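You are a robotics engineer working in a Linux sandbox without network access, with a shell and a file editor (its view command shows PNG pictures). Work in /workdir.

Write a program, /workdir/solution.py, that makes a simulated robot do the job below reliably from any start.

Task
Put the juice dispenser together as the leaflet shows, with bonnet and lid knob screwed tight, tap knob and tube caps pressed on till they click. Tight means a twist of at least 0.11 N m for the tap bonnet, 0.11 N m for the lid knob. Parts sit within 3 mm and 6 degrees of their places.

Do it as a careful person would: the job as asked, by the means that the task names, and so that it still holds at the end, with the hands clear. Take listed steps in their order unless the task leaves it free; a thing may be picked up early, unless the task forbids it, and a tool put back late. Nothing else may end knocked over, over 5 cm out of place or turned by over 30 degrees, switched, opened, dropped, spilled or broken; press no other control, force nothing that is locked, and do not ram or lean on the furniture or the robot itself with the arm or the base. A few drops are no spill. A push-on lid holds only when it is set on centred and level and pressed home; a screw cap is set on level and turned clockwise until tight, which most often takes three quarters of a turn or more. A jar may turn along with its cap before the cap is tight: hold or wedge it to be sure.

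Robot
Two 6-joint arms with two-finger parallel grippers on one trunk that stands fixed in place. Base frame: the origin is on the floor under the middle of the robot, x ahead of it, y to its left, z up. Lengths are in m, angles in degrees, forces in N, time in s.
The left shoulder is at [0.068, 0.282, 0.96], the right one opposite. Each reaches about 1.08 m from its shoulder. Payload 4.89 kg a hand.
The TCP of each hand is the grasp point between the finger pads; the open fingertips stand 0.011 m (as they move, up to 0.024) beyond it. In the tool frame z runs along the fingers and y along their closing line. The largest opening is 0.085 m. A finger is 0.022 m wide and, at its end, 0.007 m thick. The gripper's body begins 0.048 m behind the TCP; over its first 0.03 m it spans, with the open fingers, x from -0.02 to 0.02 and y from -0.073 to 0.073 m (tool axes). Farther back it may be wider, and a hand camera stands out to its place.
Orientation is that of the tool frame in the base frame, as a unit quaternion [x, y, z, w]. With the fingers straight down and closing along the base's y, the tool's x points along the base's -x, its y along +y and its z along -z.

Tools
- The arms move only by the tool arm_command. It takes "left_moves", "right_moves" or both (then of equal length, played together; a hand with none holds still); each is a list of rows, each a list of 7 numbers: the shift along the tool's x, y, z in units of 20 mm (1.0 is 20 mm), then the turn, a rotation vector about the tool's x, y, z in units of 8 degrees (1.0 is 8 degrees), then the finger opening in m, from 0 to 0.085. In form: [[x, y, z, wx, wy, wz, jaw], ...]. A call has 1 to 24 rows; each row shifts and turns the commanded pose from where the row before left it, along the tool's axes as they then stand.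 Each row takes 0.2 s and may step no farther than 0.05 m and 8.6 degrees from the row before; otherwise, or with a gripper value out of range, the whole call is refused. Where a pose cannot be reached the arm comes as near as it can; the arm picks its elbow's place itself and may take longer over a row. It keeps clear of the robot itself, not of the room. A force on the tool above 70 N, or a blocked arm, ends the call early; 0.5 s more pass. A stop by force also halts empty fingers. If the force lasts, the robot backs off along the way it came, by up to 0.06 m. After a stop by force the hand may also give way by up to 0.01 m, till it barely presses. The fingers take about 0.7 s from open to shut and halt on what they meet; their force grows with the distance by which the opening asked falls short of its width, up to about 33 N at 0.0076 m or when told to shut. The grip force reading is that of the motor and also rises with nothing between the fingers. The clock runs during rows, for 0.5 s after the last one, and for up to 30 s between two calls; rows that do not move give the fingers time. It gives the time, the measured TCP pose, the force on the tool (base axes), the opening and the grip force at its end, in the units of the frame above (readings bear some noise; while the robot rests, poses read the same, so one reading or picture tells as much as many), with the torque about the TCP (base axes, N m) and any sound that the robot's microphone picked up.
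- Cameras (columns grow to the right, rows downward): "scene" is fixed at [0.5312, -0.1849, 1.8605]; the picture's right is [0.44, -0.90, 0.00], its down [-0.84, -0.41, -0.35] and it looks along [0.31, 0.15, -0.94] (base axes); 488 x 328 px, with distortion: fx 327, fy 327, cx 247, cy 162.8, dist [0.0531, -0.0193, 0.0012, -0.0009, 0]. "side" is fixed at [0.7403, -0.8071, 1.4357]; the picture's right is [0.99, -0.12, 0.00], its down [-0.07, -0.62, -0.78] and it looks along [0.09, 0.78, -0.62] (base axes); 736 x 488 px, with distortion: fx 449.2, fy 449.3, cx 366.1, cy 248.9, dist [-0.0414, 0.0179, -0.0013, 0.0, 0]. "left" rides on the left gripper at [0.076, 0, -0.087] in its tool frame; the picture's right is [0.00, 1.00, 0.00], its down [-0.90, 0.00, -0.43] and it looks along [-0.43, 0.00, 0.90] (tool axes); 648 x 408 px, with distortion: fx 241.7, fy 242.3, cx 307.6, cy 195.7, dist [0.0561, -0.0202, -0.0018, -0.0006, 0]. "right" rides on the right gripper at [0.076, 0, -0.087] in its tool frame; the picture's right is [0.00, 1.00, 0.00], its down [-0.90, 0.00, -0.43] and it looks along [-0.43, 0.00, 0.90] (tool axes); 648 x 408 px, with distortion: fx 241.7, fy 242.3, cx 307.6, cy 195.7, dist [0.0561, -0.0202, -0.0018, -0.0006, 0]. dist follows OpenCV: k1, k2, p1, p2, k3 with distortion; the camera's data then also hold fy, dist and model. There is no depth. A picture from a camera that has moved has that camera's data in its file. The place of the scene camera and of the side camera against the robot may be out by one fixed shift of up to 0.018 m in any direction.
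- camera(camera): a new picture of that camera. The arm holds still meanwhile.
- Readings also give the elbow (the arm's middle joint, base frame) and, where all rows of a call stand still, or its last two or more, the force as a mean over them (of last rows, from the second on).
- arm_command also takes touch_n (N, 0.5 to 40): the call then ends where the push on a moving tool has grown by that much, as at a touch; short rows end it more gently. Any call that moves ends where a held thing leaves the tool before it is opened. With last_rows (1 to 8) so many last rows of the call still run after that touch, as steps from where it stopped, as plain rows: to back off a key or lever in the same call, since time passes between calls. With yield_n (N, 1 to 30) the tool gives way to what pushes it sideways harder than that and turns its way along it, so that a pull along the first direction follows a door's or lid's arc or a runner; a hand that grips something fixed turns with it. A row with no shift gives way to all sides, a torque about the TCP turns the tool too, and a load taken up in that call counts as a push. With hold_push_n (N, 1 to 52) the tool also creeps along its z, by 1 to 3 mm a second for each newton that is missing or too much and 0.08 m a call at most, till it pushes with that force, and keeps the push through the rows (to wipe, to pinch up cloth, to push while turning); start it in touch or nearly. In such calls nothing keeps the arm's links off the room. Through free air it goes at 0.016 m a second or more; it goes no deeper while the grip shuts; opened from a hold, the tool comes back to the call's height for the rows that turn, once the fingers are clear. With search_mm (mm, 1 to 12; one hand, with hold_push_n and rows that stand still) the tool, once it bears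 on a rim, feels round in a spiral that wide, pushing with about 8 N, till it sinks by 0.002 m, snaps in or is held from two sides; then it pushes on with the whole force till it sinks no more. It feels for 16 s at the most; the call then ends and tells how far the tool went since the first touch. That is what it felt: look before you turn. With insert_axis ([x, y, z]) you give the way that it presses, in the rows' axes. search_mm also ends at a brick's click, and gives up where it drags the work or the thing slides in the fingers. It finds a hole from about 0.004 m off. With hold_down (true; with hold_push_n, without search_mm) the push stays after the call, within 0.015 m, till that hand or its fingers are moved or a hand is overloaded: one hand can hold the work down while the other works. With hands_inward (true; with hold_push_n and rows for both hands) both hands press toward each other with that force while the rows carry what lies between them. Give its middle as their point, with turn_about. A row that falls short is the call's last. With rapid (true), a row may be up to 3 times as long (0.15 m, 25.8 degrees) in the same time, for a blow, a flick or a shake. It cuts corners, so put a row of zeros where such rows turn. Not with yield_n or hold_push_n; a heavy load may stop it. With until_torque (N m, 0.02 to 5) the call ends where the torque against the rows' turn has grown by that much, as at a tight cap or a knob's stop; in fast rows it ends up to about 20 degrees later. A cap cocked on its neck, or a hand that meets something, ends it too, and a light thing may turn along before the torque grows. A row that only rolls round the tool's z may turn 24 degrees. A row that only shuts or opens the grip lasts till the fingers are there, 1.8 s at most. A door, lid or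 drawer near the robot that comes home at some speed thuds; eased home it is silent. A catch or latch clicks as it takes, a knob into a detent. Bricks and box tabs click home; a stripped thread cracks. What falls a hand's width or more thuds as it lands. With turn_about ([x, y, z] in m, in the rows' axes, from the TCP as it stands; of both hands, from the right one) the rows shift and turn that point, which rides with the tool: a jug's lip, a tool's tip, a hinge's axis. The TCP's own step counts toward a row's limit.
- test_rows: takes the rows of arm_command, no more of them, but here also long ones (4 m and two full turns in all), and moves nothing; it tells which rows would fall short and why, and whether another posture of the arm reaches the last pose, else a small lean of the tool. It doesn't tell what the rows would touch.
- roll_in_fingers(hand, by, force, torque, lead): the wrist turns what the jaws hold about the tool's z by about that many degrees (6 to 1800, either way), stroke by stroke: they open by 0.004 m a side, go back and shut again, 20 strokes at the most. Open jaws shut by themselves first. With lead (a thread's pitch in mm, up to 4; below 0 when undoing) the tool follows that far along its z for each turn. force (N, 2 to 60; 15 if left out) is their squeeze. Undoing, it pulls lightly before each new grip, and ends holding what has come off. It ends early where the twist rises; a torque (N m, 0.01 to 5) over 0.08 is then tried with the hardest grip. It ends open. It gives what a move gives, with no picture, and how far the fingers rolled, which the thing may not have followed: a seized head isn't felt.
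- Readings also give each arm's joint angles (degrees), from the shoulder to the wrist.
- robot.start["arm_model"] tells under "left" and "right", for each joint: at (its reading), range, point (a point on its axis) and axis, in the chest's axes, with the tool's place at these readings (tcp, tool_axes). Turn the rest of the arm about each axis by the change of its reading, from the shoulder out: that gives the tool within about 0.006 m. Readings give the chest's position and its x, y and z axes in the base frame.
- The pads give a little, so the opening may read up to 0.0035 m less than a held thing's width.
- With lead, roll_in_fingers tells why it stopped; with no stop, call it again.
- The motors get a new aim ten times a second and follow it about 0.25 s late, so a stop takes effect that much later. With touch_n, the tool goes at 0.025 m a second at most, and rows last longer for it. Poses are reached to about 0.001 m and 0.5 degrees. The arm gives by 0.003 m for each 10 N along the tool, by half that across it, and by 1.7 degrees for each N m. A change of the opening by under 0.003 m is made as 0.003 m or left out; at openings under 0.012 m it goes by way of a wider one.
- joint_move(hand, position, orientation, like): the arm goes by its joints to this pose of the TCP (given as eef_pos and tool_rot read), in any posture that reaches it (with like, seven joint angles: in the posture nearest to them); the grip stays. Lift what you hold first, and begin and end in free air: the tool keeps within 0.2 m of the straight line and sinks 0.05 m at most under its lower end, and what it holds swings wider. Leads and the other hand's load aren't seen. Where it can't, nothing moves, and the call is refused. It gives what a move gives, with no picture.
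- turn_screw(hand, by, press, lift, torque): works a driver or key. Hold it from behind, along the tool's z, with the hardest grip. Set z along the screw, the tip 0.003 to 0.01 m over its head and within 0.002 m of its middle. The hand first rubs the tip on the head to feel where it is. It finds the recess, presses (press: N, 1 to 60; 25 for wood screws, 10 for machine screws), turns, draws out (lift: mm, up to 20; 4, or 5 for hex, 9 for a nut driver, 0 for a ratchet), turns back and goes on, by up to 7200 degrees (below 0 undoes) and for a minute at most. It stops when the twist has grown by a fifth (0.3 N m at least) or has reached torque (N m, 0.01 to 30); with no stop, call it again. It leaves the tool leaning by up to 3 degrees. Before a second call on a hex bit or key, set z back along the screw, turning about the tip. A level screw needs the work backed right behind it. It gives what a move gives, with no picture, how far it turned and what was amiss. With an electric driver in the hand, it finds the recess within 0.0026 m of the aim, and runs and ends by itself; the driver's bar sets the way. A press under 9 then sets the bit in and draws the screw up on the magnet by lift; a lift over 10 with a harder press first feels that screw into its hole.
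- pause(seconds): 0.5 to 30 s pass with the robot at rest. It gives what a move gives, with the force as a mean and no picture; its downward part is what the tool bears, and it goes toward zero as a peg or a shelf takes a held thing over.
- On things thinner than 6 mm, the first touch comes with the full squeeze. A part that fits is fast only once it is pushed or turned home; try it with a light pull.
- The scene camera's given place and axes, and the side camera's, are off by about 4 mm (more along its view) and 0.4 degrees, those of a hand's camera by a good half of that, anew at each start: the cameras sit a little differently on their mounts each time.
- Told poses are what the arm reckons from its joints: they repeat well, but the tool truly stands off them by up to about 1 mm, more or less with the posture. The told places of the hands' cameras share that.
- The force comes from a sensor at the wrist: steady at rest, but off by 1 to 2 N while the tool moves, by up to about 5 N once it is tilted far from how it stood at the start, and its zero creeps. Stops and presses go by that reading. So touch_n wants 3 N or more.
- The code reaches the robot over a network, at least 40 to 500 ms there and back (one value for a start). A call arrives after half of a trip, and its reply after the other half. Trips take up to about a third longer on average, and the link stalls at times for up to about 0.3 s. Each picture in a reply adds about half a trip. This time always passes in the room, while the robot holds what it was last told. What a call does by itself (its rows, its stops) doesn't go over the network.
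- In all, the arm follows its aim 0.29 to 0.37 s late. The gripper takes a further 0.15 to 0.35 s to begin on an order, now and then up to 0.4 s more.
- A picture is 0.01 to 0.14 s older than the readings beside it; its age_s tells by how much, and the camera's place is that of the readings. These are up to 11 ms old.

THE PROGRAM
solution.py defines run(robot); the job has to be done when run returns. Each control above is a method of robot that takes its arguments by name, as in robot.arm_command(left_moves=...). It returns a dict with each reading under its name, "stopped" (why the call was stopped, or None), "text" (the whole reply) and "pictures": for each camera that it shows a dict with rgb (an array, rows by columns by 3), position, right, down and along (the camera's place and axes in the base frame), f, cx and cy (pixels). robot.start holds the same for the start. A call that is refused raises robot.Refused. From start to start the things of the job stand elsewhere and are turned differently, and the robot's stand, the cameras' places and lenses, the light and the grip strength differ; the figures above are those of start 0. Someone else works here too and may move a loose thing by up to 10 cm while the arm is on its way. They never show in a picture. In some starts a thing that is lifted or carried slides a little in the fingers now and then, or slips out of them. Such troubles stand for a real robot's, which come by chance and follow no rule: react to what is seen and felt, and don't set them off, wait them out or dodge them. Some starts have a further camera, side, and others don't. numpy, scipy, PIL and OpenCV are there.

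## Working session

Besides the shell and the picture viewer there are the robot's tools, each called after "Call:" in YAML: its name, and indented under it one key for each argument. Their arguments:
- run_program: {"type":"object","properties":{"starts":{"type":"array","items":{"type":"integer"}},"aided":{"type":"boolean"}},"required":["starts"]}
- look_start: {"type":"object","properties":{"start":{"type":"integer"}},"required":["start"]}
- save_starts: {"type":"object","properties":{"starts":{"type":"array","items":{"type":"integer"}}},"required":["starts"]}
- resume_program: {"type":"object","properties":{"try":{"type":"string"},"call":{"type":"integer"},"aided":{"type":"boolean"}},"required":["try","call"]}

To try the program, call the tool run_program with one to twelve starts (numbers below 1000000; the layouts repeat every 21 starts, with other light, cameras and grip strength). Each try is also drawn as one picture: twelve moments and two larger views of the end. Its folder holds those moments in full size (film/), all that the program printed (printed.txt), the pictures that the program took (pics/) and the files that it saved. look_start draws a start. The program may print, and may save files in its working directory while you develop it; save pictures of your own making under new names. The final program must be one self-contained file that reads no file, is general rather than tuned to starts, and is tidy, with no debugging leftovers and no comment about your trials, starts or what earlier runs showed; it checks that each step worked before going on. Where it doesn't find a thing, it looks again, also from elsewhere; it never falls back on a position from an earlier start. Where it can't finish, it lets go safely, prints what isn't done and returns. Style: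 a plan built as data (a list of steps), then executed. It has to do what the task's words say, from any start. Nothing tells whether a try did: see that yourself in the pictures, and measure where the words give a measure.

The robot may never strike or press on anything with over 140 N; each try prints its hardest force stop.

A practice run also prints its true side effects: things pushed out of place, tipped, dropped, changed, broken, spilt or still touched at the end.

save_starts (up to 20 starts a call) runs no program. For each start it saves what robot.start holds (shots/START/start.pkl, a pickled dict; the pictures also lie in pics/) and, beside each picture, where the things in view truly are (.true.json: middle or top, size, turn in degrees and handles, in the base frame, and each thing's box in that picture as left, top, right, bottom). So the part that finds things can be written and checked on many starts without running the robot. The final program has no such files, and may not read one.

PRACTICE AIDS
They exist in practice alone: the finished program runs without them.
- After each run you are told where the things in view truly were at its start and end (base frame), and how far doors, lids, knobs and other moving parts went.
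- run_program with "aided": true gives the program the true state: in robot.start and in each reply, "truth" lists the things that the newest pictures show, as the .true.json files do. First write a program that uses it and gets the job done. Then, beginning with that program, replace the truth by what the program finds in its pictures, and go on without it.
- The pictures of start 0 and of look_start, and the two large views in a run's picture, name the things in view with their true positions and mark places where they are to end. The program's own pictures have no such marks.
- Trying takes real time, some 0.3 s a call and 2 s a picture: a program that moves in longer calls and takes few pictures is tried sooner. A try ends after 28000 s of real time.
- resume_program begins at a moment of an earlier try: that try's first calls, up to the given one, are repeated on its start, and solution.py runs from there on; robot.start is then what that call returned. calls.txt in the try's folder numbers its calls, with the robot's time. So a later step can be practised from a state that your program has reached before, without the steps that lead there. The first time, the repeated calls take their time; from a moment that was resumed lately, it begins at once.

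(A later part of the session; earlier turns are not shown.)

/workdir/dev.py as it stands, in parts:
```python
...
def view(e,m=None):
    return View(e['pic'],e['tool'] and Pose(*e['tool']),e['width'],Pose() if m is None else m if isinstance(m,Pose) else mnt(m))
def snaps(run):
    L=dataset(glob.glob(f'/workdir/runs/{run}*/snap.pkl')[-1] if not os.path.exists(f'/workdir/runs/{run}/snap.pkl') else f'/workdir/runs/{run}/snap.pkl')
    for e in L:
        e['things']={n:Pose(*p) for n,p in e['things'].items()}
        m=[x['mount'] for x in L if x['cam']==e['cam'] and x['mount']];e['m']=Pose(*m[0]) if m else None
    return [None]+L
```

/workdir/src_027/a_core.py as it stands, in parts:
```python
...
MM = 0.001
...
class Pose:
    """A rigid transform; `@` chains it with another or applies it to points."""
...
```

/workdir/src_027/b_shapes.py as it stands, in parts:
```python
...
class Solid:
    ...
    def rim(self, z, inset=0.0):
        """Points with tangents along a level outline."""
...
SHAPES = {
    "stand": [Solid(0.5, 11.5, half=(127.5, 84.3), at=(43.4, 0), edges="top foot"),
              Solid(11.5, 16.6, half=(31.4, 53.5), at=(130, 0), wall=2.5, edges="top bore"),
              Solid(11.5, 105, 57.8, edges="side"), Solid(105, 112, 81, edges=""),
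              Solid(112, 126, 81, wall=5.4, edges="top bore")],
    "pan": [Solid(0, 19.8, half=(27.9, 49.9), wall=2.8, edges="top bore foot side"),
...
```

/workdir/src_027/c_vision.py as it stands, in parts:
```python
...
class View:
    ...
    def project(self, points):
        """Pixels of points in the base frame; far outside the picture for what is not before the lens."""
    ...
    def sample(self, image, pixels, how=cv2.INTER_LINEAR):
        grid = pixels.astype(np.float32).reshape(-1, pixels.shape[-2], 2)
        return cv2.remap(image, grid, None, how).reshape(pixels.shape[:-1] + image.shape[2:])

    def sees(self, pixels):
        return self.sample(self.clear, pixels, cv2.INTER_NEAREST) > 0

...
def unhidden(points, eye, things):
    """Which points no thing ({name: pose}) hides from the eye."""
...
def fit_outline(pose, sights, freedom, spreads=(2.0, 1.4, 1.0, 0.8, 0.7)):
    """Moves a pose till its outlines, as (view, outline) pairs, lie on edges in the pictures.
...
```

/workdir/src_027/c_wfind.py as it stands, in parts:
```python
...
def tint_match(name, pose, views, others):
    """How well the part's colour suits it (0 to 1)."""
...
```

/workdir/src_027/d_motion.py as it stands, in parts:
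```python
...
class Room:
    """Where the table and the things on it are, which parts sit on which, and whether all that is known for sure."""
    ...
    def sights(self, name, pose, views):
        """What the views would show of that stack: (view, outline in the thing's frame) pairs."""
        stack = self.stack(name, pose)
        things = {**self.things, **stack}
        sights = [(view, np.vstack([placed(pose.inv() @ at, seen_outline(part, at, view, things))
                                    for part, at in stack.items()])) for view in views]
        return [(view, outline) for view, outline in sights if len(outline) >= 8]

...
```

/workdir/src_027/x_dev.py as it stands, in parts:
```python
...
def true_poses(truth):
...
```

```bash
cd /workdir && cat src/f_plan.py src/x_dev.py src/z_log.py lg.sh build.sh
```

```text
# ---------------------------------------------------------------- the plan

@dataclass
class Seat:
    """Where a part belongs on its host (mm). Its heights above that place: `entry`, where it meets the host
    if it misses; `loose`, where it lies till it is fastened; `hover`, from where it goes straight down.
    A `blind` seat is hidden by the part in the hand."""
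    host: str
    at: tuple
    entry: float
    hover: float
    loose: float = 0.0
    blind: bool = False


SEATS = {
    "pan": Seat("stand", (130, 0, 12), entry=5, hover=40),
    "grate": Seat("pan", (0, 0, 4), entry=16, hover=50),
    "tank": Seat("stand", (0, 0, 112), entry=14, hover=45),
    "plunger": Seat("tank", (125, 0, 16), entry=30, hover=60),
    "bonnet": Seat("plunger", (0, 0, 18), entry=40, hover=75, loose=11),
    "tap knob": Seat("plunger", (0, 0, 48), entry=10, hover=45, loose=1),
    "ice tube": Seat("tank", (0, -34, 4), entry=17, hover=150),
    "infuser": Seat("tank", (0, 36, 4), entry=17, hover=150),
    "ice cap": Seat("ice tube", (0, 0, 103), entry=9, hover=55, loose=1),
    "infuser cap": Seat("infuser", (0, 0, 103), entry=9, hover=55, loose=1),
    "lid": Seat("tank", (0, 0, 127), entry=8, hover=55, blind=True),
    "lid knob": Seat("lid", (0, 0, 26), entry=12, hover=45, loose=3),
}


@dataclass
class Step:
    """An action of the job on a part. `push` (N) bears on a part while it is screwed on;
    `steady` is what the other hand holds down meanwhile."""
    action: str
    part: str
    push: float = 0.0
    steady: str = ""

    def __str__(self):
        return f"{self.action} the {self.part}"


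PLAN = [
    Step("position", "stand"),
    Step("place", "pan"),
    Step("place", "grate"),
    Step("place", "tank"),
    Step("place", "plunger"),
    Step("place", "bonnet"),
    Step("screw", "bonnet", push=3),
    Step("place", "tap knob"),
    Step("press", "tap knob", steady="tank"),
    Step("straighten", "tank"),
    Step("place", "ice tube"),
    Step("place", "infuser"),
    Step("place", "ice cap"),
    Step("press", "ice cap"),
    Step("place", "infuser cap"),
    Step("press", "infuser cap"),
    Step("place", "lid"),
    Step("place", "lid knob"),
    Step("screw", "lid knob", push=15),
]

RELAY_COST = 6.0
TUMBLED = 30


@dataclass
class Carry:
    """A way to take a part by one grasp and put it at `goal` by another of the same kind."""
    cost: float
    arm: Arm
    take: Grasp
    put: Grasp
    goal: Pose


def cheapest(carries):
    return min(filter(None, carries), key=lambda carry: carry.cost, default=None)


class Planner:
    """Works out which arm does what from where. It moves nothing. `whim` varies its choices."""

    def __init__(self, room, arms):
        self.room, self.arms = room, arms
        self.whim, self.dice = 0.0, np.random.default_rng(0)

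    def seat(self, name):
        host = self.room.things[SEATS[name].host]
        return upright(*host @ (np.array(SEATS[name].at) * MM), host.yaw)

    def holds(self, name, pose, rise=0.0):
        """The best grasp of each kind by which a part can be held at that pose: {(arm, kind): (cost, grasp)}."""
        found = [(cost + self.whim * self.dice.random(), arm, grasp) for arm in self.arms
                 for cost, grasp in usable_grasps(arm, name, pose, max(rise, standoff(name, pose)))]
        return {(arm, grasp.kind): (cost, grasp) for cost, arm, grasp in sorted(found, key=lambda hold: -hold[0])}

    @staticmethod
    def carry(takes, puts, goal, extra=0.0):
        return cheapest(Carry(takes[key][0] + puts[key][0] + extra, key[0], takes[key][1], puts[key][1], goal)
                        for key in takes if key in puts)

    def free_places(self, name, ways, stand_poses=()):
        """For each free spot on the table, the handiest first: the poses with room for a part lying in these ways."""
        radius = max(norm(solid.half) + solid.r for solid in SHAPES[name]) * MM
        spots = self.room.table @ level_grid(TABLE_HALF - radius - 0.06, 0.02).reshape(-1, 3)
        balls = np.stack([np.c_[spots + height * UP, np.full(len(spots), radius)] for height in (0.01, 0.06, 0.13)])
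        gap = self.room.clearance(balls, ("table", name)).min(0)
        for pose in stand_poses:
            gap = np.minimum(gap, distance_to("stand", pose, balls[..., :3]).min(0) - radius)
        reach = np.sort([norm((spots - arm_base(arm.side))[:, :2]) for arm in self.arms], 0)
        cost = np.maximum(reach - [[0.75], [0.85]], 0).sum(0) + 3 * np.maximum(0.08 - gap, 0)
        cost += 0.15 * (norm(spots - self.room.things[name].p) + norm(spots - self.room.things["stand"].p))
        cost += 0.02 * self.whim * self.dice.random(len(spots))
        cost[gap < 0.025] = np.inf
        while np.isfinite(cost.min()):
            spot = spots[cost.argmin()]
            cost[norm(spots - spot) < 0.06] = np.inf
            poses = [upright(*spot, self.room.things["stand"].yaw + yaw) @ way
                     for way in ways for yaw in range(0, 360, 45 if turnable(name, way) else 360)]
            yield [pose for pose in poses if self.room.clearance(balls_round(name, pose), ("table", name)).min() > 0.02
                   and all(gap_between(name, pose, "stand", other) > 0.02 for other in stand_poses)]

    def next_carry(self, name):
        """The carry that brings a part to its seat or, if that is awkward, to a place from where it is easier."""
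        seat = self.seat(name)
        takes, puts = self.holds(name, self.room.things[name]), self.holds(name, seat, SEATS[name].hover * MM)
        if not takes or not puts:
            raise Trouble(f"no hand can get at the {name}" + ("'s seat" if takes else ""))
        puts = {key: (cost + (grasp.lean / 8) ** 2, grasp) for key, (cost, grasp) in puts.items()}
        best = self.carry(takes, puts, seat)
        least = sum(min(cost for cost, _ in holds.values()) for holds in (takes, puts)) + RELAY_COST
        for pose in islice(chain.from_iterable(self.free_places(name, [Pose()])), 56):
            if best and best.cost < least + 4:
                break
            holds = self.holds(name, pose)
            onward = self.carry(holds, puts, seat)
            best = cheapest([best, self.carry(takes, holds, pose, RELAY_COST + (onward.cost if onward else 100))])
        if not best:
            raise Trouble(f"the {name} cannot be carried anywhere")
        return best

    def toward_upright(self, name, takes, poses):
        """The first carry of the cheapest chain over these poses that ends at an upright one."""
        holds = {pose: self.holds(name, pose) for pose in poses}
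        to_go = {pose: 0.0 for pose in poses if pose.tilt < 1}
        for _ in range(2):
            for pose in poses:
                carry = cheapest(self.carry(holds[pose], holds[goal], goal, rest) for goal, rest in to_go.items())
                if carry:
                    to_go[pose] = min(to_go.get(pose, np.inf), carry.cost + RELAY_COST)
        return cheapest(self.carry(takes, holds[goal], goal, rest) for goal, rest in to_go.items())

    def carry_aside(self, name, stand_poses=()):
        """The first of the carries that leave a part upright at a free place on the table."""
        pose = self.room.things[name]
        takes = self.holds(name, pose)
        if not takes:
            raise Trouble(f"no hand can get at the {name}")
        places = self.free_places(name, rests(name) if pose.tilt > TUMBLED else [Pose()], stand_poses)
        carries = (self.toward_upright(name, takes, poses) for poses in places)
        best = min(islice(filter(None, carries), 4), key=lambda carry: carry.cost // 3, default=None)
        if not best:
            raise Trouble(f"there is no free place for the {name}")
        return best

    def upright_yaws(self, arm, name, tcp, opening, gap):
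        """The longest run of yaws at which the hand, fingers down, is free at that place and can come from above."""
        yaws = np.arange(0, 360, 3)
        tools = [Pose(tcp, tool_rot(yaw)) for yaw in yaws]
        free = arm.reaches(tools) & arm.reaches([tool.raised(0.06) for tool in tools])
        free &= arm.ball_gaps(tools, opening, (name, SEATS[name].host)).min(1) > gap
        yaws, free = np.roll(yaws, -free.argmin()), np.roll(free, -free.argmin())
        return np.unwrap(max(np.split(yaws, np.flatnonzero(~free)), key=len)[1:], period=360)

    def stroke(self, name):
        """How to screw a part: the arm, its pose where a stroke begins and the stroke's angle. None if none can."""
        tcp = self.seat(name) @ grasps(name)[0].pose.p + 0.004 * UP
        runs = {arm: self.upright_yaws(arm, name, tcp, GRIPS[name][0].opening, 0.003) for arm in self.arms}
        arm = max(runs, key=lambda arm: min(len(runs[arm]), 50) - 10 * norm(tcp - arm_base(arm.side)))
        if len(runs[arm]) < 12:
            return None
        angle = min(np.ptp(runs[arm]), 120)
        return arm, Pose(tcp, tool_rot(runs[arm].mean() + angle / 2)), angle

    def pressing(self, step):
        """How to press a part: the arm, its pose at the touch, and the other hand's grasp. None if none can."""
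        top = self.seat(step.part).p + 2 * middle(step.part) + tip_reach(0) * UP
        ways = []
        for arm in self.arms:
            tools = [Pose(top, tool_rot(yaw)) for yaw in self.upright_yaws(arm, step.part, top, 0, 0.004)[::4]]
            if not tools:
                continue
            costs = crowding(arm.ball_gaps(tools, 0, (step.part,))) + strain(arm, tools)
            if not step.steady:
                ways += [(cost, arm, tool, None) for cost, tool in zip(costs, tools)]
                continue
            held = self.room.things[step.steady]
            for grasp_cost, grasp in usable_grasps(arm.other, step.steady, held, standoff(step.steady, held)):
                lever = norm((held @ grasp.pose.p - top)[:2])
                gaps = apart(arm.other.balls([held @ grasp.pose], OPEN), arm.balls(tools + [t.raised(0.1) for t in tools], OPEN))
                ways += [(cost + grasp_cost - 100 * min(gap, 0.09) - 150 * lever, arm, tool, grasp)
                         for cost, tool, gap in zip(costs, tools, gaps.reshape(2, -1).min(0)) if gap > 0.04 and lever > 0.17]
        return min(ways, key=lambda way: way[0] + self.whim * self.dice.random())[1:] if ways else None

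    def in_the_way(self, way, steps):
        """The loose parts that have to make room if the stand is slid along these poses and the steps are done there.

        None if the steps cannot be done there with some reach to spare.
        """
        room = self.room
        with room.imagined():
            movers = [name for name, pose in room.without("stand", "leaflet", *room.hosts).items()
                      if any(gap_between(name, pose, "stand", other) < 0.02 for other in way[1:])]
            room.things = room.without(*movers)
            room.move("stand", way[-1].shifted((0.02 if way[1:] else 0.008, 0, 0)))
            for step in steps:
                if step.action == "place":
                    if not self.holds(step.part, self.seat(step.part), SEATS[step.part].hover * MM):
                        return None
                    if step.part not in movers and not self.holds(step.part, room.things[step.part]):
                        movers.append(step.part)
                    room.things[step.part] = self.seat(step.part)
                elif step.action == "screw" and not self.stroke(step.part):
                    return None
                elif step.action == "press" and not self.pressing(step):
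                    return None
        return movers

    def slide(self, start, goal):
        """The carry that slides the stand, pulling it by its rim so that it does not swing round."""
        centre, along = np.array([*SHAPES["stand"][0].at, 0]) * MM, heading(bearing(start.inv() @ goal.p))
        takes = {key: (cost + 100 * abs(np.cross(grasp.pose.p - centre, along)[2]) - 40 * grasp.pose.p @ along, grasp)
                 for key, (cost, grasp) in self.holds("stand", start).items()}
        carry = self.carry(takes, self.holds("stand", goal), goal)
        if not carry:
            raise Trouble("no hand can slide the stand")
        return carry

    def site(self, steps):
        """The shortest slide of the stand to where both arms can do the steps: its poses and the parts in the way."""
        stand = self.room.things["stand"]
        shifts, tried = shift_grid((320, 320, 0), 10), []
        axis, tap = (np.sort([norm((stand @ point + shifts - arm_base(arm.side))[:, :2]) for arm in self.arms], 0)
                     for point in ((0, 0, 0), np.array(SEATS["plunger"].at) * MM))
        stretch = np.max([axis[0] - 0.83, axis[1] - 0.92, tap[0] - 0.87], 0)
        cost = 0.5 * norm(shifts) + 0.02 * shifts.any(1) + 1.5 * np.maximum(stretch, 0)
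        for k in np.argsort(cost):
            shift, goal = shifts[k], stand.shifted(shifts[k])
            if stretch[k] > 0.04 or any(norm(shift - other) < 0.025 for other in tried):
                continue
            way = [stand.shifted(share * shift) for share in np.linspace(0, 1, 1 + int(np.ceil(norm(shift) / 0.02)))]
            if shift.any() and not (self.room.holds(balls_round("stand", goal)[:, :3], 0.015) and
                                    gap_between("stand", goal, "leaflet", self.room.things["leaflet"]) > 0.02):
                continue
            movers = self.in_the_way(way, steps)
            if movers is not None:
                return way, movers
            tried.append(shift)
            if len(tried) == 30:
                break
        raise Trouble("there is no place where both arms can work on the stand")


import pickle
np.set_printoptions(precision=4, suppress=True, linewidth=200)
TRUE_NAMES = {"juice dispenser stand": "stand", "drip pan": "pan", "drip grate": "grate", "juice tank": "tank", "tap plunger": "plunger",
    "ice tube": "ice tube", "fruit infuser": "infuser", "tank lid": "lid", "tap bonnet": "bonnet", "tap knob": "tap knob",
    "ice tube cap": "ice cap", "fruit infuser cap": "infuser cap", "lid knob": "lid knob", "juice dispenser leaflet": "leaflet"}
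def true_poses(truth):
    out = {}
    for t in truth:
        n = TRUE_NAMES.get(t["name"])
        if n is None: continue
        yaw = t["yaw"] - 90
        P = upright(*t["centre"][:2], t["foot_top_z"][0], yaw)
        if n == "stand": P = P @ Pose((-0.0435, 0, 0))
        if n == "tank": P = P @ Pose((-0.0325, 0, 0))
        if n == "leaflet":
            P = upright(*t["centre"][:2], 0.75, t["yaw"] + 90) @ Pose((-0.085, 0, 0), rot((0, -56, 0)))
        P.true_tilt = t["tilt"]
        out[n] = P
    return out
import time, builtins, traceback
_T = {}; _RAW = {}; _LOG = open("log.txt", "w"); _SNAP = []; _N = [0, 0, 0.0]
def _log(*a): print("[%d p%d %.0f]" % tuple(_N), *a, file=_LOG, flush=True)
def _upd(o):
    for t in o.get("truth", []): _RAW[TRUE_NAMES.get(t["name"])] = t
    _T.update(true_poses(o.get("truth", [])))
def _err(n, P):
    if n not in _T: return "at %s tilt %.1f" % (P.p.round(4), P.tilt)
    t = _RAW[n]; c = P @ ({"stand": .0435, "tank": .0325}.get(n, 0), 0, {"lid knob": .0145}.get(n, middle(n)[2]))
    return "err %s%s tilt %.1f/%s" % (((c - t["centre"]) / MM).round(1), "" if is_round(n) else " yaw %.1f" % wrap(P.yaw - _T[n].yaw, 180), P.tilt, t["tilt"])
_HOOK = []
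class _Bot:
    def __init__(s, r): s.r = r; s.start = r.start; s.Refused = r.Refused; _upd(r.start)
    def __getattr__(s, k):
        def f(**kw):
            if _N[2] > _LIMIT: raise RuntimeError("too long")
            for h in _HOOK: kw = h(s.r, k, kw)
            t0 = time.time(); o = getattr(s.r, k)(**kw); _upd(o); _N[0] += 1; _N[1] += k == "camera"; _N[2] = o.get("clock", _N[2]); _TM[k == "camera"] += time.time() - t0
            if k == "camera":
                p = dict(o["pictures"][kw["camera"]]); p["rgb"] = cv2.imencode(".jpg", p["rgb"], [cv2.IMWRITE_JPEG_QUALITY, 99, cv2.IMWRITE_JPEG_SAMPLING_FACTOR, cv2.IMWRITE_JPEG_SAMPLING_FACTOR_444])[1]
                a = {a.name: a for a in _JOB[0].arms}.get(kw["camera"]); R = _JOB[0].room
                _SNAP.append(dict(cam=kw["camera"], pic=p, truth=list(_RAW.values()), tool=a and (a.pose.p, a.pose.R), width=a and a.width, tag=str(_JOB[0].todo[0]),
                    things={n: (P.p, P.R) for n, P in R.things.items()}, hosts=dict(R.hosts), table=R.table and (R.table.p, R.table.R), load=a and a.load, mount=a and a.mount and (a.mount.p, a.mount.R),
                    arms=[(b.pose.p, b.pose.R) for b in _JOB[0].arms], by=[f.name for f in traceback.extract_stack()[-7:-1]]))
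            for l in o["text"].split("\n"):
                if l.startswith("heard") or "short" in l and not l.startswith("truth"): _log("    TEXT", l[:200])
            if o.get("stopped") and "as much as was asked" not in o["stopped"] and "torque grew" not in o["stopped"]: _log("    STOP", o["stopped"][:80])
            return o
        return f
_JOB = []; _TM = [0, 0]; _LIMIT = 3000
def _wrap(cls, name, say):
    f = getattr(cls, name)
    def g(s, *a, **k):
        try: r = f(s, *a, **k)
        except Trouble as e:
            if not getattr(e, "seen", 0):
                e.seen = 1; n = _JOB[0].todo and _JOB[0].todo[0].part; t = n and _RAW.get(n)
                _log("TROUBLE in", name, e, "support %.2f" % _SUP[0], t and (t["centre"], t["tilt"]))
            raise
        m = say(s, r, *a)
        if m: _log(m)
        return r
    setattr(cls, name, g)
_SUP = [0]; _fo = refit
def refit(*a):
    r = _fo(*a); _SUP[0] = r[1]; return r
def _rel(n):
    if n not in _T or n not in SEATS: return ""
    h = SEATS[n].host; Q = _T[h].inv() @ _T[n]
    return "true off %s yaw %.0f tilt %s" % ((Q.p / MM - SEATS[n].at).round(1), 0 if is_round(n) else wrap(Q.yaw, 180), _RAW[n]["tilt"])
_PECK = []; _LIKE = []
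_wrap(Job, "__init__", lambda s, r, *a: _JOB.append(s))
_wrap(Eyes, "spot", lambda s, r, v, n, *a: "    spot %s %.2f moved %.1f %s" % (n, _SUP[0], r / MM, _err(n, s.room.things[n])))
_wrap(Eyes, "spot_load", lambda s, r, a, v: "    load %s %.2f slide %.1f turn %.1f %s" % (a.load, _SUP[0], r[0] / MM, r[1], _err(a.load, s.room.things[a.load])))
_wrap(Job, "pick", lambda s, r, n, c: "  picked %s %s lean %.0f cost %.0f goal %s %.0f" % (n, c.arm.name, c.put.lean, c.cost, c.goal.p.round(3), c.goal.tilt))
_wrap(Eyes, "survey", lambda s, r, *a: "SURVEY " + "; ".join("%s %s" % (n, _err(n, P)) for n, P in s.room.things.items() if n != "leaflet" and n in _T and norm(P.p - _T[n].p) > .003))
_wrap(Chart, "standing", lambda s, r, n: "    standing %s %.2f %s" % (n, r.merit, _err(n, r.pose)) if r.merit < 0.58 or s.known else None)
_wrap(Chart, "lying", lambda s, r, n, *a: "    lying %s: %s" % (n, " | ".join("m%.2f e%.0f %s" % (f.merit, f.evidence, _err(n, f.pose)) for f in r[:3])))
_wrap(Eyes, "inspect", lambda s, r, n, g: "  INSPECT %s at %s: m%.2f e%.0f %s" % (n, g.p.round(3), r.merit, r.evidence, _err(n, r.pose)))
_wrap(View, "likeness", lambda s, r, *a: r is not None and _LIKE.append((a[1].mean(0).round(2).tobytes(), r)))
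def _like(s):
    d = {}
    for k, r in _LIKE: d[k] = max(d.get(k, -1), r)
    del _LIKE[:]; names = {(P @ hull(n)).mean(0).round(2).tobytes(): n for n, P in s.room.things.items()}
    return "    watch %s%d %s" % ("" if s.room.known else "UNKNOWN ", len(d), ["%s %.2f" % (names.get(k), r) for k, r in sorted(d.items(), key=lambda x: x[1])[:2]])
_wrap(Eyes, "watch", lambda s, r: _like(s))
_wrap(Arm, "feel", lambda s, r, g, f, *a: _PECK.append("%.1f%s" % ((s.pose.p - g.p)[2] / MM, "!" * r)) if f == 3 and a[0] != .0015 else None)
_wrap(Job, "insert", lambda s, r, a, o: "  PECKS %s %s %d %s" % (a.load, r, len(_PECK) - r, " ".join(_PECK.pop(0) for _ in list(_PECK))))
_seated = Eyes.seated
def _seated2(s, n, *a):
    P, H = s.room.things[n], s.planner.seat(n); r = _seated(s, n, *a)
    if norm(P.p - H.p) < .05: _log("    seat", n, r, ((H.inv() @ P).p / MM).round(1), "tilt %.1f proud %.1f" % (P.tilt, (heights(n, P)[1] - heights(n, H)[1]) / MM))
    return r
Eyes.seated = _seated2
for _a in ("clear_hands", "take", "put_down", "set_aside", "do"): _wrap(Job, _a, lambda *a: None)
_wrap(Planner, "site", lambda s, r, st: "  site %s %s" % ((r[0][-1].p - r[0][0].p).round(2), r[1]))
_wrap(Arm, "send", lambda s, r, rows: "      f %s tq %.2f z %.4f %s" % (s.force.round(1), s.torque[2], s.pose.p[2], r and r[:20]) if s.jaw == 0 and _JOB[0].todo and not s.load and (norm(s.force) > 2.5 or r) else None)
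for _a in ("position", "place", "screw", "press", "straighten"): _wrap(Job, _a, lambda s, r, st: "DONE %s %s" % (st, _rel(st.part)))
_persist = Job.persist
def _skipping(s, st, attempts, action):
    if not _T or isinstance(st, str): return _persist(s, st, attempts, action)
    if _persist(s, st, 4, action): return True
    _log("SKIPPED", st, _RAW[st.part])
    if st.part in ("stand", "tank") and st.action != "straighten": return False
    if st.action == "place":
        gone = [st.part] + [n for n in SEATS if SEATS[n].host == st.part]
        s.todo[1:] = [x for x in s.todo if x.part not in gone]; (SMALL_PARTS if st.part in SMALL_PARTS else BIG_PARTS).remove(st.part); s.room.things[st.part] = _T[st.part]
    return True
Job.persist = _skipping
_run = run
def run(robot):
    t = time.time()
    try: _run(_Bot(robot))
    except Exception: _log("CRASH", traceback.format_exc())
    for n in SEATS:
        if _T: _log("END", n, _rel(n))
    _log("FINISHED", len(_JOB[0].todo), "left; real %.0f s" % (time.time() - t), np.round(_TM))
    pickle.dump(_SNAP, open("snap.pkl", "wb"))
#!/bin/bash
for s in "$@"; do echo "== $s"; grep -E "TROUBLE|SKIPPED|CRASH|INSPECT|lying|standing|UNKNOWN|thud|STOP|SURVEY .+|PECKS .* (False|[0-9][0-9] )" runs/$s/log.txt | cut -c1-${W:-210}; done
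#!/bin/bash
# usage: build.sh [extra dev files...]
cd /workdir; cat src/[a-w]_*.py > solution.py; for f in "$@"; do cat src/$f.py >> solution.py; done; python3 -m py_compile solution.py
```

```bash
cd /workdir && cat dev.py show.py t8.py ed.py; ls runs | tail -30; df -h . | tail -1
```

```text
import glob,pickle,time,sys,os
from PIL import Image, ImageDraw
for f in sorted(glob.glob('/workdir/src/[a-w]_*.py'))+['/workdir/src/x_dev.py']:
    exec(compile(open(f).read(),f,'exec'))
def dataset(path):
    log=pickle.load(open(path,'rb'))
    for e in log: e['pic']['rgb']=cv2.imdecode(e['pic']['rgb'],1)
    return log
DATA=sorted(glob.glob('/workdir/runs/*/data.pkl'))
def overlay(items,out,cols=6,size=264,gamma=.75,pad=8):
    """items: (view, pixels, label)"""
    M=Image.new('RGB',(cols*size,size*((len(items)+cols-1)//cols)))
    for k,(v,uv,label) in enumerate(items):
        lo=np.maximum(uv.min(0),0);hi=np.minimum(uv.max(0),v.rgb.shape[1::-1]);c=(lo+hi)/2;r=(hi-lo).max()/2+pad
        s=size/2/r;A=np.array([[-s,0,size/2+s*c[0]],[0,-s,size/2+s*c[1]]])
        im=cv2.warpAffine((255*(np.clip(v.rgb,0,255)/255)**gamma).astype(np.uint8),A,(size,size),flags=cv2.INTER_CUBIC)
        for u in uv@A[:,:2].T+A[:,2]: cv2.circle(im,(int(u[0]*8),int(u[1]*8)),5,(255,0,255),-1,cv2.LINE_AA,3)
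        cv2.putText(im,label,(3,12),0,.4,(0,0,255));M.paste(Image.fromarray(im),((k%cols)*size,(k//cols)*size))
    M.save(out)

def mnt(m): return Pose(m[:3]*MM,rot(m[3:]))
def view(e,m=None):
    return View(e['pic'],e['tool'] and Pose(*e['tool']),e['width'],Pose() if m is None else m if isinstance(m,Pose) else mnt(m))
def snaps(run):
    L=dataset(glob.glob(f'/workdir/runs/{run}*/snap.pkl')[-1] if not os.path.exists(f'/workdir/runs/{run}/snap.pkl') else f'/workdir/runs/{run}/snap.pkl')
    for e in L:
        e['things']={n:Pose(*p) for n,p in e['things'].items()}
        m=[x['mount'] for x in L if x['cam']==e['cam'] and x['mount']];e['m']=Pose(*m[0]) if m else None
    return [None]+L
# show.py run pic:name[:after] ...  overlay of the believed outline
from dev import *
it=[]
for a in sys.argv[1:]:
    if ':' not in a: L=snaps(a);continue
    k,n,*r=a.split(':');e=L[int(k)];v=view(e,e['m']);T=L[int(k)+1]['things'] if r==['a'] else true_poses(e['truth']) if r==['t'] else e['things']
    if n=='': it.append((v,np.array([[120,0],[528,408.]]),a));continue
    P=T[n];o=seen_outline(n,P,v,{m:p for m,p in e['things'].items() if m!=n})
    if len(o)<2: o=whole_outline(n,P,v.pose.p)
    it.append((v,v.project(P@o[:,:3]),a))
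overlay(it,'v/a.png',cols=min(4,len(it)),size=380,pad=25)
from dev import *
import multiprocessing as mp
def terr(n,P,t):
    return 'd%s t%.0f/%d'%(((P@middle(n)-t['centre'])/MM).round().astype(int).tolist(),P.tilt,t['tilt'])
def near(L,n,t,room,V):
    E=[e for e in L if e['tag']=='close the '+n]
    if not E: return ''
    t0=time.time();C=Chart([view(E[0],E[0]['m'])]+Chart(V,room,room.table,(.1,.1)).nearest_views(Pose(t['centre']))[:2],room,Pose((*t['centre'][:2],TABLE_Z)),(.12,.12))
    F=C.lying(n,(0,.006,.012),24)
    if not F: return ' || none'
    f=F[0];o=[g for g in F if abs(g.pose.tilt-f.pose.tilt)>25 or g.pose.R[:,2]@f.pose.R[:,2]<0 or norm(g.pose.p-f.pose.p)>.02]
    return ' || %.0fs m%.2f e%.0f %s next %s'%(time.time()-t0,f.merit,f.evidence,terr(n,settled(n,f.pose),t),o and 'm%.2f e%.0f'%(o[0].merit,o[0].evidence))
def one(s):
    L=snaps('026_start%d'%s)[1:];out=[];RAW={}
    S=[e for e in L if e['tag'].startswith('sweep') and e['cam']!='scene']
    for e in S: RAW.update({TRUE_NAMES.get(t['name']):t for t in e['truth']})
    T=true_poses(RAW.values());room=Room(Pose(*S[0]['table']))
    room.things={n:P for n,P in T.items() if P.true_tilt<2};room.things['leaflet']=S[0]['things']['leaflet']
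    C=Chart([view(e,e['m']) for e in S],room,room.table,TABLE_HALF+.03)
    for n,t in RAW.items():
        if n in SEATS and t['tilt']>=2 and .7<t['centre'][2]<.8:
            t0=time.time();F=C.lying(n,(0,.012),14)
            ok=[k for k,f in enumerate(F) if norm(f.pose@middle(n)-t['centre'])<.02];bad=[f for k,f in enumerate(F) if k not in ok]
            f=F[ok[0]] if ok else None
            f2=near(L,n,t,room,C.views)
            out.append('%d %s %.0fs '%(s,n,time.time()-t0)+('rank %d m%.2f e%.0f %s'%(ok[0],f.merit,f.evidence,terr(n,f.pose,t)) if ok else 'MISS %s'%t['tilt'])+' | false m%.2f e%.0f'%((bad[0].merit,bad[0].evidence) if bad else (0,0))+f2)
    return '\n'.join(out)
if __name__=='__main__':
  cv2.setNumThreads(1)
  with mp.Pool(2) as p:
    for o in p.imap(one,eval(sys.argv[1])): print(o,flush=True)
def _p(f): return '/workdir/src/'+f+('' if f.endswith('.py') else '.py')
def sub(f,*pairs):
    s=open(_p(f)).read()
    for a,b in zip(pairs[::2],pairs[1::2]):
        if a not in s: print('!!! NOT FOUND',f,a[:80]); continue
        s=s.replace(a,b)
    open(_p(f),'w').write(s)
def cut(f,a,b,new):
    s=open(_p(f)).read()
    if a not in s or b and b not in s[s.index(a)+1:]:
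        print('!!! CUT NOT FOUND',f,a[:60],b and b[:60]); open('/tmp/lost.txt','a').write(new); return
    i=s.index(a);j=s.index(b,i+1) if b else len(s);open(_p(f),'w').write(s[:i]+new+s[j:])
025_start65
025_start68
025_start69
025_start70
025_start71
025_start72
025_start76
025_start78
025_start79
025_start80
026_start84
026_start85
026_start86
026_start87
026_start89
026_start90
026_start92
026_start94
027_start100
027_start101
027_start102
027_start103
027_start104
027_start105
027_start106
027_start95
027_start96
027_start97
027_start98
027_start99
/dev/vda        252G  4.2G   77G   6% /
```

```bash
cd /workdir && ./lg.sh 027_start95 027_start96 027_start97 027_start99 027_start101 027_start102 027_start103 027_start104 027_start105 | grep -v "standing\|UNKNOWN" | cut -c1-200
```

```text
== 027_start95
[527 p90 932]     STOP stopped in row 6 (right hand): the held thing left the tool; the commanded pose 
[527 p90 932] TROUBLE in send the lid slipped out of the fingers support 0.57 ([0.885, -0.167, 0.759], 0)
== 027_start96
[128 p30 243] TROUBLE in spot the tank is not where it was support 0.08 ([0.788, 0.347, 0.807], 0)
[408 p76 737] TROUBLE in straighten the tank does not come straight support 0.67 ([0.762, 0.125, 0.919], 0)
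[449 p89 797] SURVEY tap knob err [0.6 5.  0.8] tilt 0.0/0; bonnet err [-0.4  5.  -0.1] tilt 0.0/0; plunger err [ 0.6  5.  -0.4] tilt 0.1/0
[579 p105 1006]   PECKS infuser False 12 3.0! 3.1! 3.1! 3.1! 3.0! 2.8! 3.0! 3.0! 2.9! 3.0! 3.0! 2.9!
[621 p106 1065]   PECKS infuser False 12 3.0! 3.0! 2.9! 2.8! 2.8! 2.8! 2.9! 2.8! 2.9! 2.7! 2.7! 2.9!
== 027_start97
[217 p47 409] TROUBLE in spot the bonnet is not where it was support 0.05 ([0.773, 0.42, 0.748], 0)
[272 p63 527]     lying bonnet: m0.89 e152 err [-0.3 -0.9  0. ] tilt 0.0/0 | m0.30 e-0 err [ 1.2 -3.8  7.1] tilt 153.5/0 | m0.27 e-7 err [ 2.3 -5.3  5.9] tilt 1.3/0
[272 p63 527]   INSPECT bonnet at [0.773 0.419 0.74 ]: m0.89 e152 err [-0.3 -0.9 -0. ] tilt 0.0/0
== 027_start99
== 027_start101
[585 p101 1154]   PECKS infuser cap False 12 3.1! 3.3! 3.2! 3.2! 3.0! 3.5! 3.2! 3.0! 3.2! 3.0! 3.2! 2.8!
[626 p102 1210]   PECKS infuser cap False 12 3.0! 3.1! 3.1! 3.0! 3.1! 3.3! 3.1! 3.1! 3.0! 3.1! 3.1! 3.0!
[667 p103 1266]   PECKS infuser cap False 12 3.0! 2.9! 3.3! 3.2! 3.2! 3.1! 3.1! 3.0! 3.0! 3.2! 3.0! 3.1!
[667 p103 1266] TROUBLE in place the infuser cap does not enter its seat support 0.78 ([0.79, -0.199, 1.021], 0)
== 027_start102
[79 p20 163] TROUBLE in spot the pan is not where it was support 0.08 ([0.641, -0.653, 0.75], 0)
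[133 p36 264]     lying pan: m0.58 e69 err [ 0.3  0.2 -0.3] yaw 8.9 tilt 178.9/0 | m0.39 e36 err [ 0.4  0.2 -0.2] yaw 0.2 tilt 0.6/0 | m0.31 e1 err [-1.8  7.2  6.1] yaw 55.8 tilt 179.5/0
[133 p36 264]   INSPECT pan at [ 0.641 -0.652  0.74 ]: m0.58 e69 err [ 0.3  0.2 -0.1] yaw 43.0 tilt 180.0/0
[133 p36 264] SURVEY pan err [ 0.3  0.2 -0.1] yaw 43.0 tilt 180.0/0
[165 p42 345]     lying pan: m0.65 e140 err [-0.2  0.4 -0.5] yaw 0.5 tilt 0.4/0 | m0.67 e95 err [-0.2  0.4 -0.3] yaw -73.3 tilt 179.5/0 | m0.38 e32 err [-5.3  3.   5.2] yaw -1.0 tilt 1.7/0
[165 p42 345]   INSPECT pan at [0.699 0.097 0.79 ]: m0.65 e140 err [-0.2  0.4 -0.1] yaw 0.5 tilt 0.0/0
[410 p73 797]   PECKS tap knob False 12 2.2! 2.5! 2.2 2.5! 2.2! 2.2! 2.6! 2.3! 2.3! 2.2! 2.3! 2.5!
[587 p101 1106]     STOP stopped in row 14 (left hand): the held thing left the tool; the commanded pose 
[587 p101 1106] TROUBLE in send the ice cap slipped out of the fingers support 0.79 ([0.716, 0.088, 0.747], 0)
[644 p117 1229]     lying ice cap: m0.87 e93 err [ 0.1  0.3 -0.5] tilt 0.5/0 | m0.58 e73 err [ 0.2  0.2 -0.4] tilt 179.3/0 | m0.30 e-0 err [5.3 1.4 6.4] tilt 2.0/0
[644 p117 1229]   INSPECT ice cap at [0.716 0.089 0.74 ]: m0.88 e94 err [0.1 0.3 0.2] tilt 0.0/0
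== 027_start103
== 027_start104
[98 p23 207] TROUBLE in spot the pan is not where it was support 0.18 ([0.686, -0.363, 0.75], 0)
[153 p39 324]     lying pan: m0.50 e77 err [ 0.5 -3.3 -0.6] yaw 0.3 tilt 0.5/0 | m0.59 e70 err [-1.2 -1.  -0.4] yaw -48.5 tilt 179.5/0 | m0.41 e43 err [-20.3 -10.4  -0.5] yaw -0.7 tilt 0.1/0
[153 p39 324]   INSPECT pan at [ 0.686 -0.364  0.74 ]: m0.73 e167 err [ 0.3 -0.4 -0.1] yaw 0.1 tilt 0.0/0
== 027_start105
[80 p20 182] TROUBLE in spot the stand is not where it was support 0.12 ([0.896, -0.06, 0.803], 0)
[179 p44 411] TROUBLE in place the pan does not sit in its place support 0.86 ([0.668, 0.124, 0.765], 3)
[219 p57 482] SURVEY pan err [-0.  -1.1  0. ] yaw -0.1 tilt 2.4/3
[676 p120 1407]   PECKS infuser cap True 12 2.8! 2.8! 3.0! 3.2! 3.0! 3.1! 3.0! 3.1! 3.0! 3.0! 3.0! 0.0 2.9!
```

```bash
cd /workdir && export OMP_NUM_THREADS=1 && grep -n "INSPECT\|lying\|standing" runs/027_start100/log.txt | head -8 | cut -c1-260; python3 show.py 027_start102 34:pan:t 35:pan:t 36:pan:t 027_start98 59:pan:t 60:pan:t 61:pan:t 027_start104 37:pan:t 38:pan:t
```

```text
104:[310 p61 575]     standing tap knob 0.78 err [ 0.9 -0.5 -0.2] tilt 0.0/0
105:[325 p64 640]     lying tap knob: m0.32 e3 err [ 8.3 -5.5  4.8] tilt 1.8/0 | m0.28 e-3 err [-21.   13.2   0.5] tilt 95.7/0 | m0.26 e-7 err [ 9.9 -5.7  5.7] tilt 97.9/0
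106:[325 p64 640]   INSPECT tap knob at [ 0.652 -0.304  0.74 ]: m0.32 e3 err [ 8.3 -5.5 -0.1] tilt 0.0/0
107:[325 p64 640]     lying tap knob: m0.79 e84 err [ 0.9 -0.3 -0.4] tilt 1.6/0 | m0.45 e40 err [ 0.6 -1.7 10.9] tilt 91.2/0 | m0.43 e30 err [ 3.2 -2.5 -0.2] tilt 93.0/0
108:[340 p67 687]     lying tap knob: m0.05 e-6 err [137.6 116.8 191. ] tilt 23.4/0 | m0.17 e-10 err [132.  117.6 190.5] tilt 98.7/0
109:[340 p67 687]   INSPECT tap knob at [ 0.692 -0.124  0.916]: m0.05 e-6 err [137.6 116.8 191. ] tilt 23.4/0
110:[340 p67 687]   INSPECT tap knob at [ 0.687 -0.124  0.74 ]: m0.00 e0 err [ 35.5 180.1  -0.2] tilt 0.0/0
111:[353 p70 733]     lying tap knob: m0.02 e-32 err [187.6 -58.5  15.1] tilt 155.6/0 | m0.10 e-33 err [150.2 -11.8  12.8] tilt 100.6/0 | m0.08 e-34 err [149.9 -10.1  12.9] tilt 101.1/0
```

View /workdir/v/a.png

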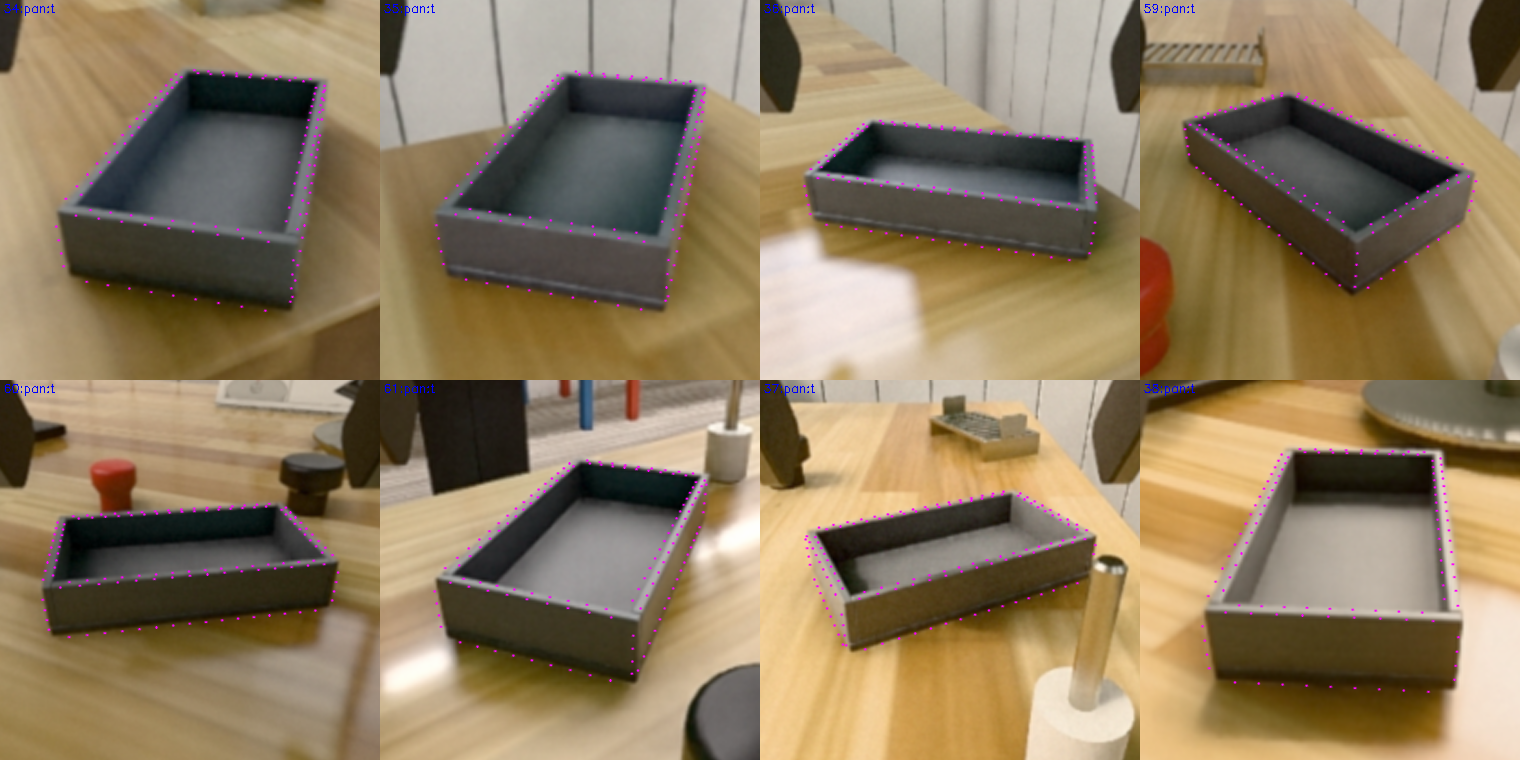

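```bash
cd /workdir && export OMP_NUM_THREADS=1 && cat > t13.py <<'E'
from dev import *
def tint(name,pose,view,others):
    solid = max(SHAPES[name], key=lambda s: s.r + s.half[0])
    height = solid.z1 - (solid.z1 - solid.z0) * pose.tilt / 180
    spots = pose @ (solid.rim(height, 0.45 * (solid.r + solid.half[0]))[:, :3] * MM)
    pixels = view.project(spots); shown = view.sees(pixels) & unhidden(spots, view.pose.p, others)
    if shown.mean()<.5: return None
    red, green, blue = np.log(np.median(view.sample(view.rgb, pixels)[shown], 0) + 10)
    return np.round((red - green, blue - green, (red + green + blue) / 3 - view.level),2)
for run,ks,n in [('027_start102',(34,35,36),'pan'),('027_start98',(59,60,61),'pan'),('027_start100',(62,63,64),'tap knob'),('027_start104',(37,38,39),'pan')]:
    L=snaps(run);V=[view(L[k],L[k]['m']) for k in ks];P=true_poses(L[ks[-1]]['truth'])[n]
    room=Room(Pose(*L[ks[0]]['table']));room.things=L[ks[0]]['things']
    S=room.sights(n,P,V);Q,s=fit_outline(P,S,(4,4,3,3,3,4))
    print(run,n,[L[k]['cam'] for k in ks],'support %.2f'%s,[round(fit_outline(P,[x],(4,4,.1,.1,.1,4))[1],2) for x in S],[tint(n,Q,v,{}) for v in V],tint_match(n,Q,V,{}))
E
python3 t13.py; python3 show.py 027_start100 62:"tap knob":t 63:"tap knob":t 64:"tap knob":t
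```

```text
027_start102 pan ['right', 'right', 'right'] support 0.74 [0.83, 0.78, 0.81] [array([-0.26,  0.21, -0.92], dtype=float32), array([-0.08,  0.09, -0.98], dtype=float32), array([-0.1 ,  0.01, -1.21], dtype=float32)] 0.3223541428139322
027_start98 pan ['left', 'left', 'right'] support 0.78 [0.71, 0.85, 0.86] [array([-0.01,  0.01, -0.91], dtype=float32), array([-0.39, -0.02, -1.46], dtype=float32), array([-0.05,  0.03, -1.33], dtype=float32)] 0.01331136301459961
027_start100 tap knob ['left', 'right', 'right'] support 0.76 [0.73, 0.83, 0.77] [array([ 1.07, -1.26, -0.49], dtype=float32), array([ 1.18, -1.3 , -1.04], dtype=float32), array([ 1.31, -1.21, -0.81], dtype=float32)] 2.5196476815830823e-09
027_start104 pan ['left', 'right', 'right'] support 0.73 [0.73, 0.88, 0.79] [array([ 0.08, -0.12, -0.61], dtype=float32), array([ 0.08, -0.12,  0.1 ], dtype=float32), array([ 0.09, -0.13, -0.33], dtype=float32)] 0.9999983708677772
```

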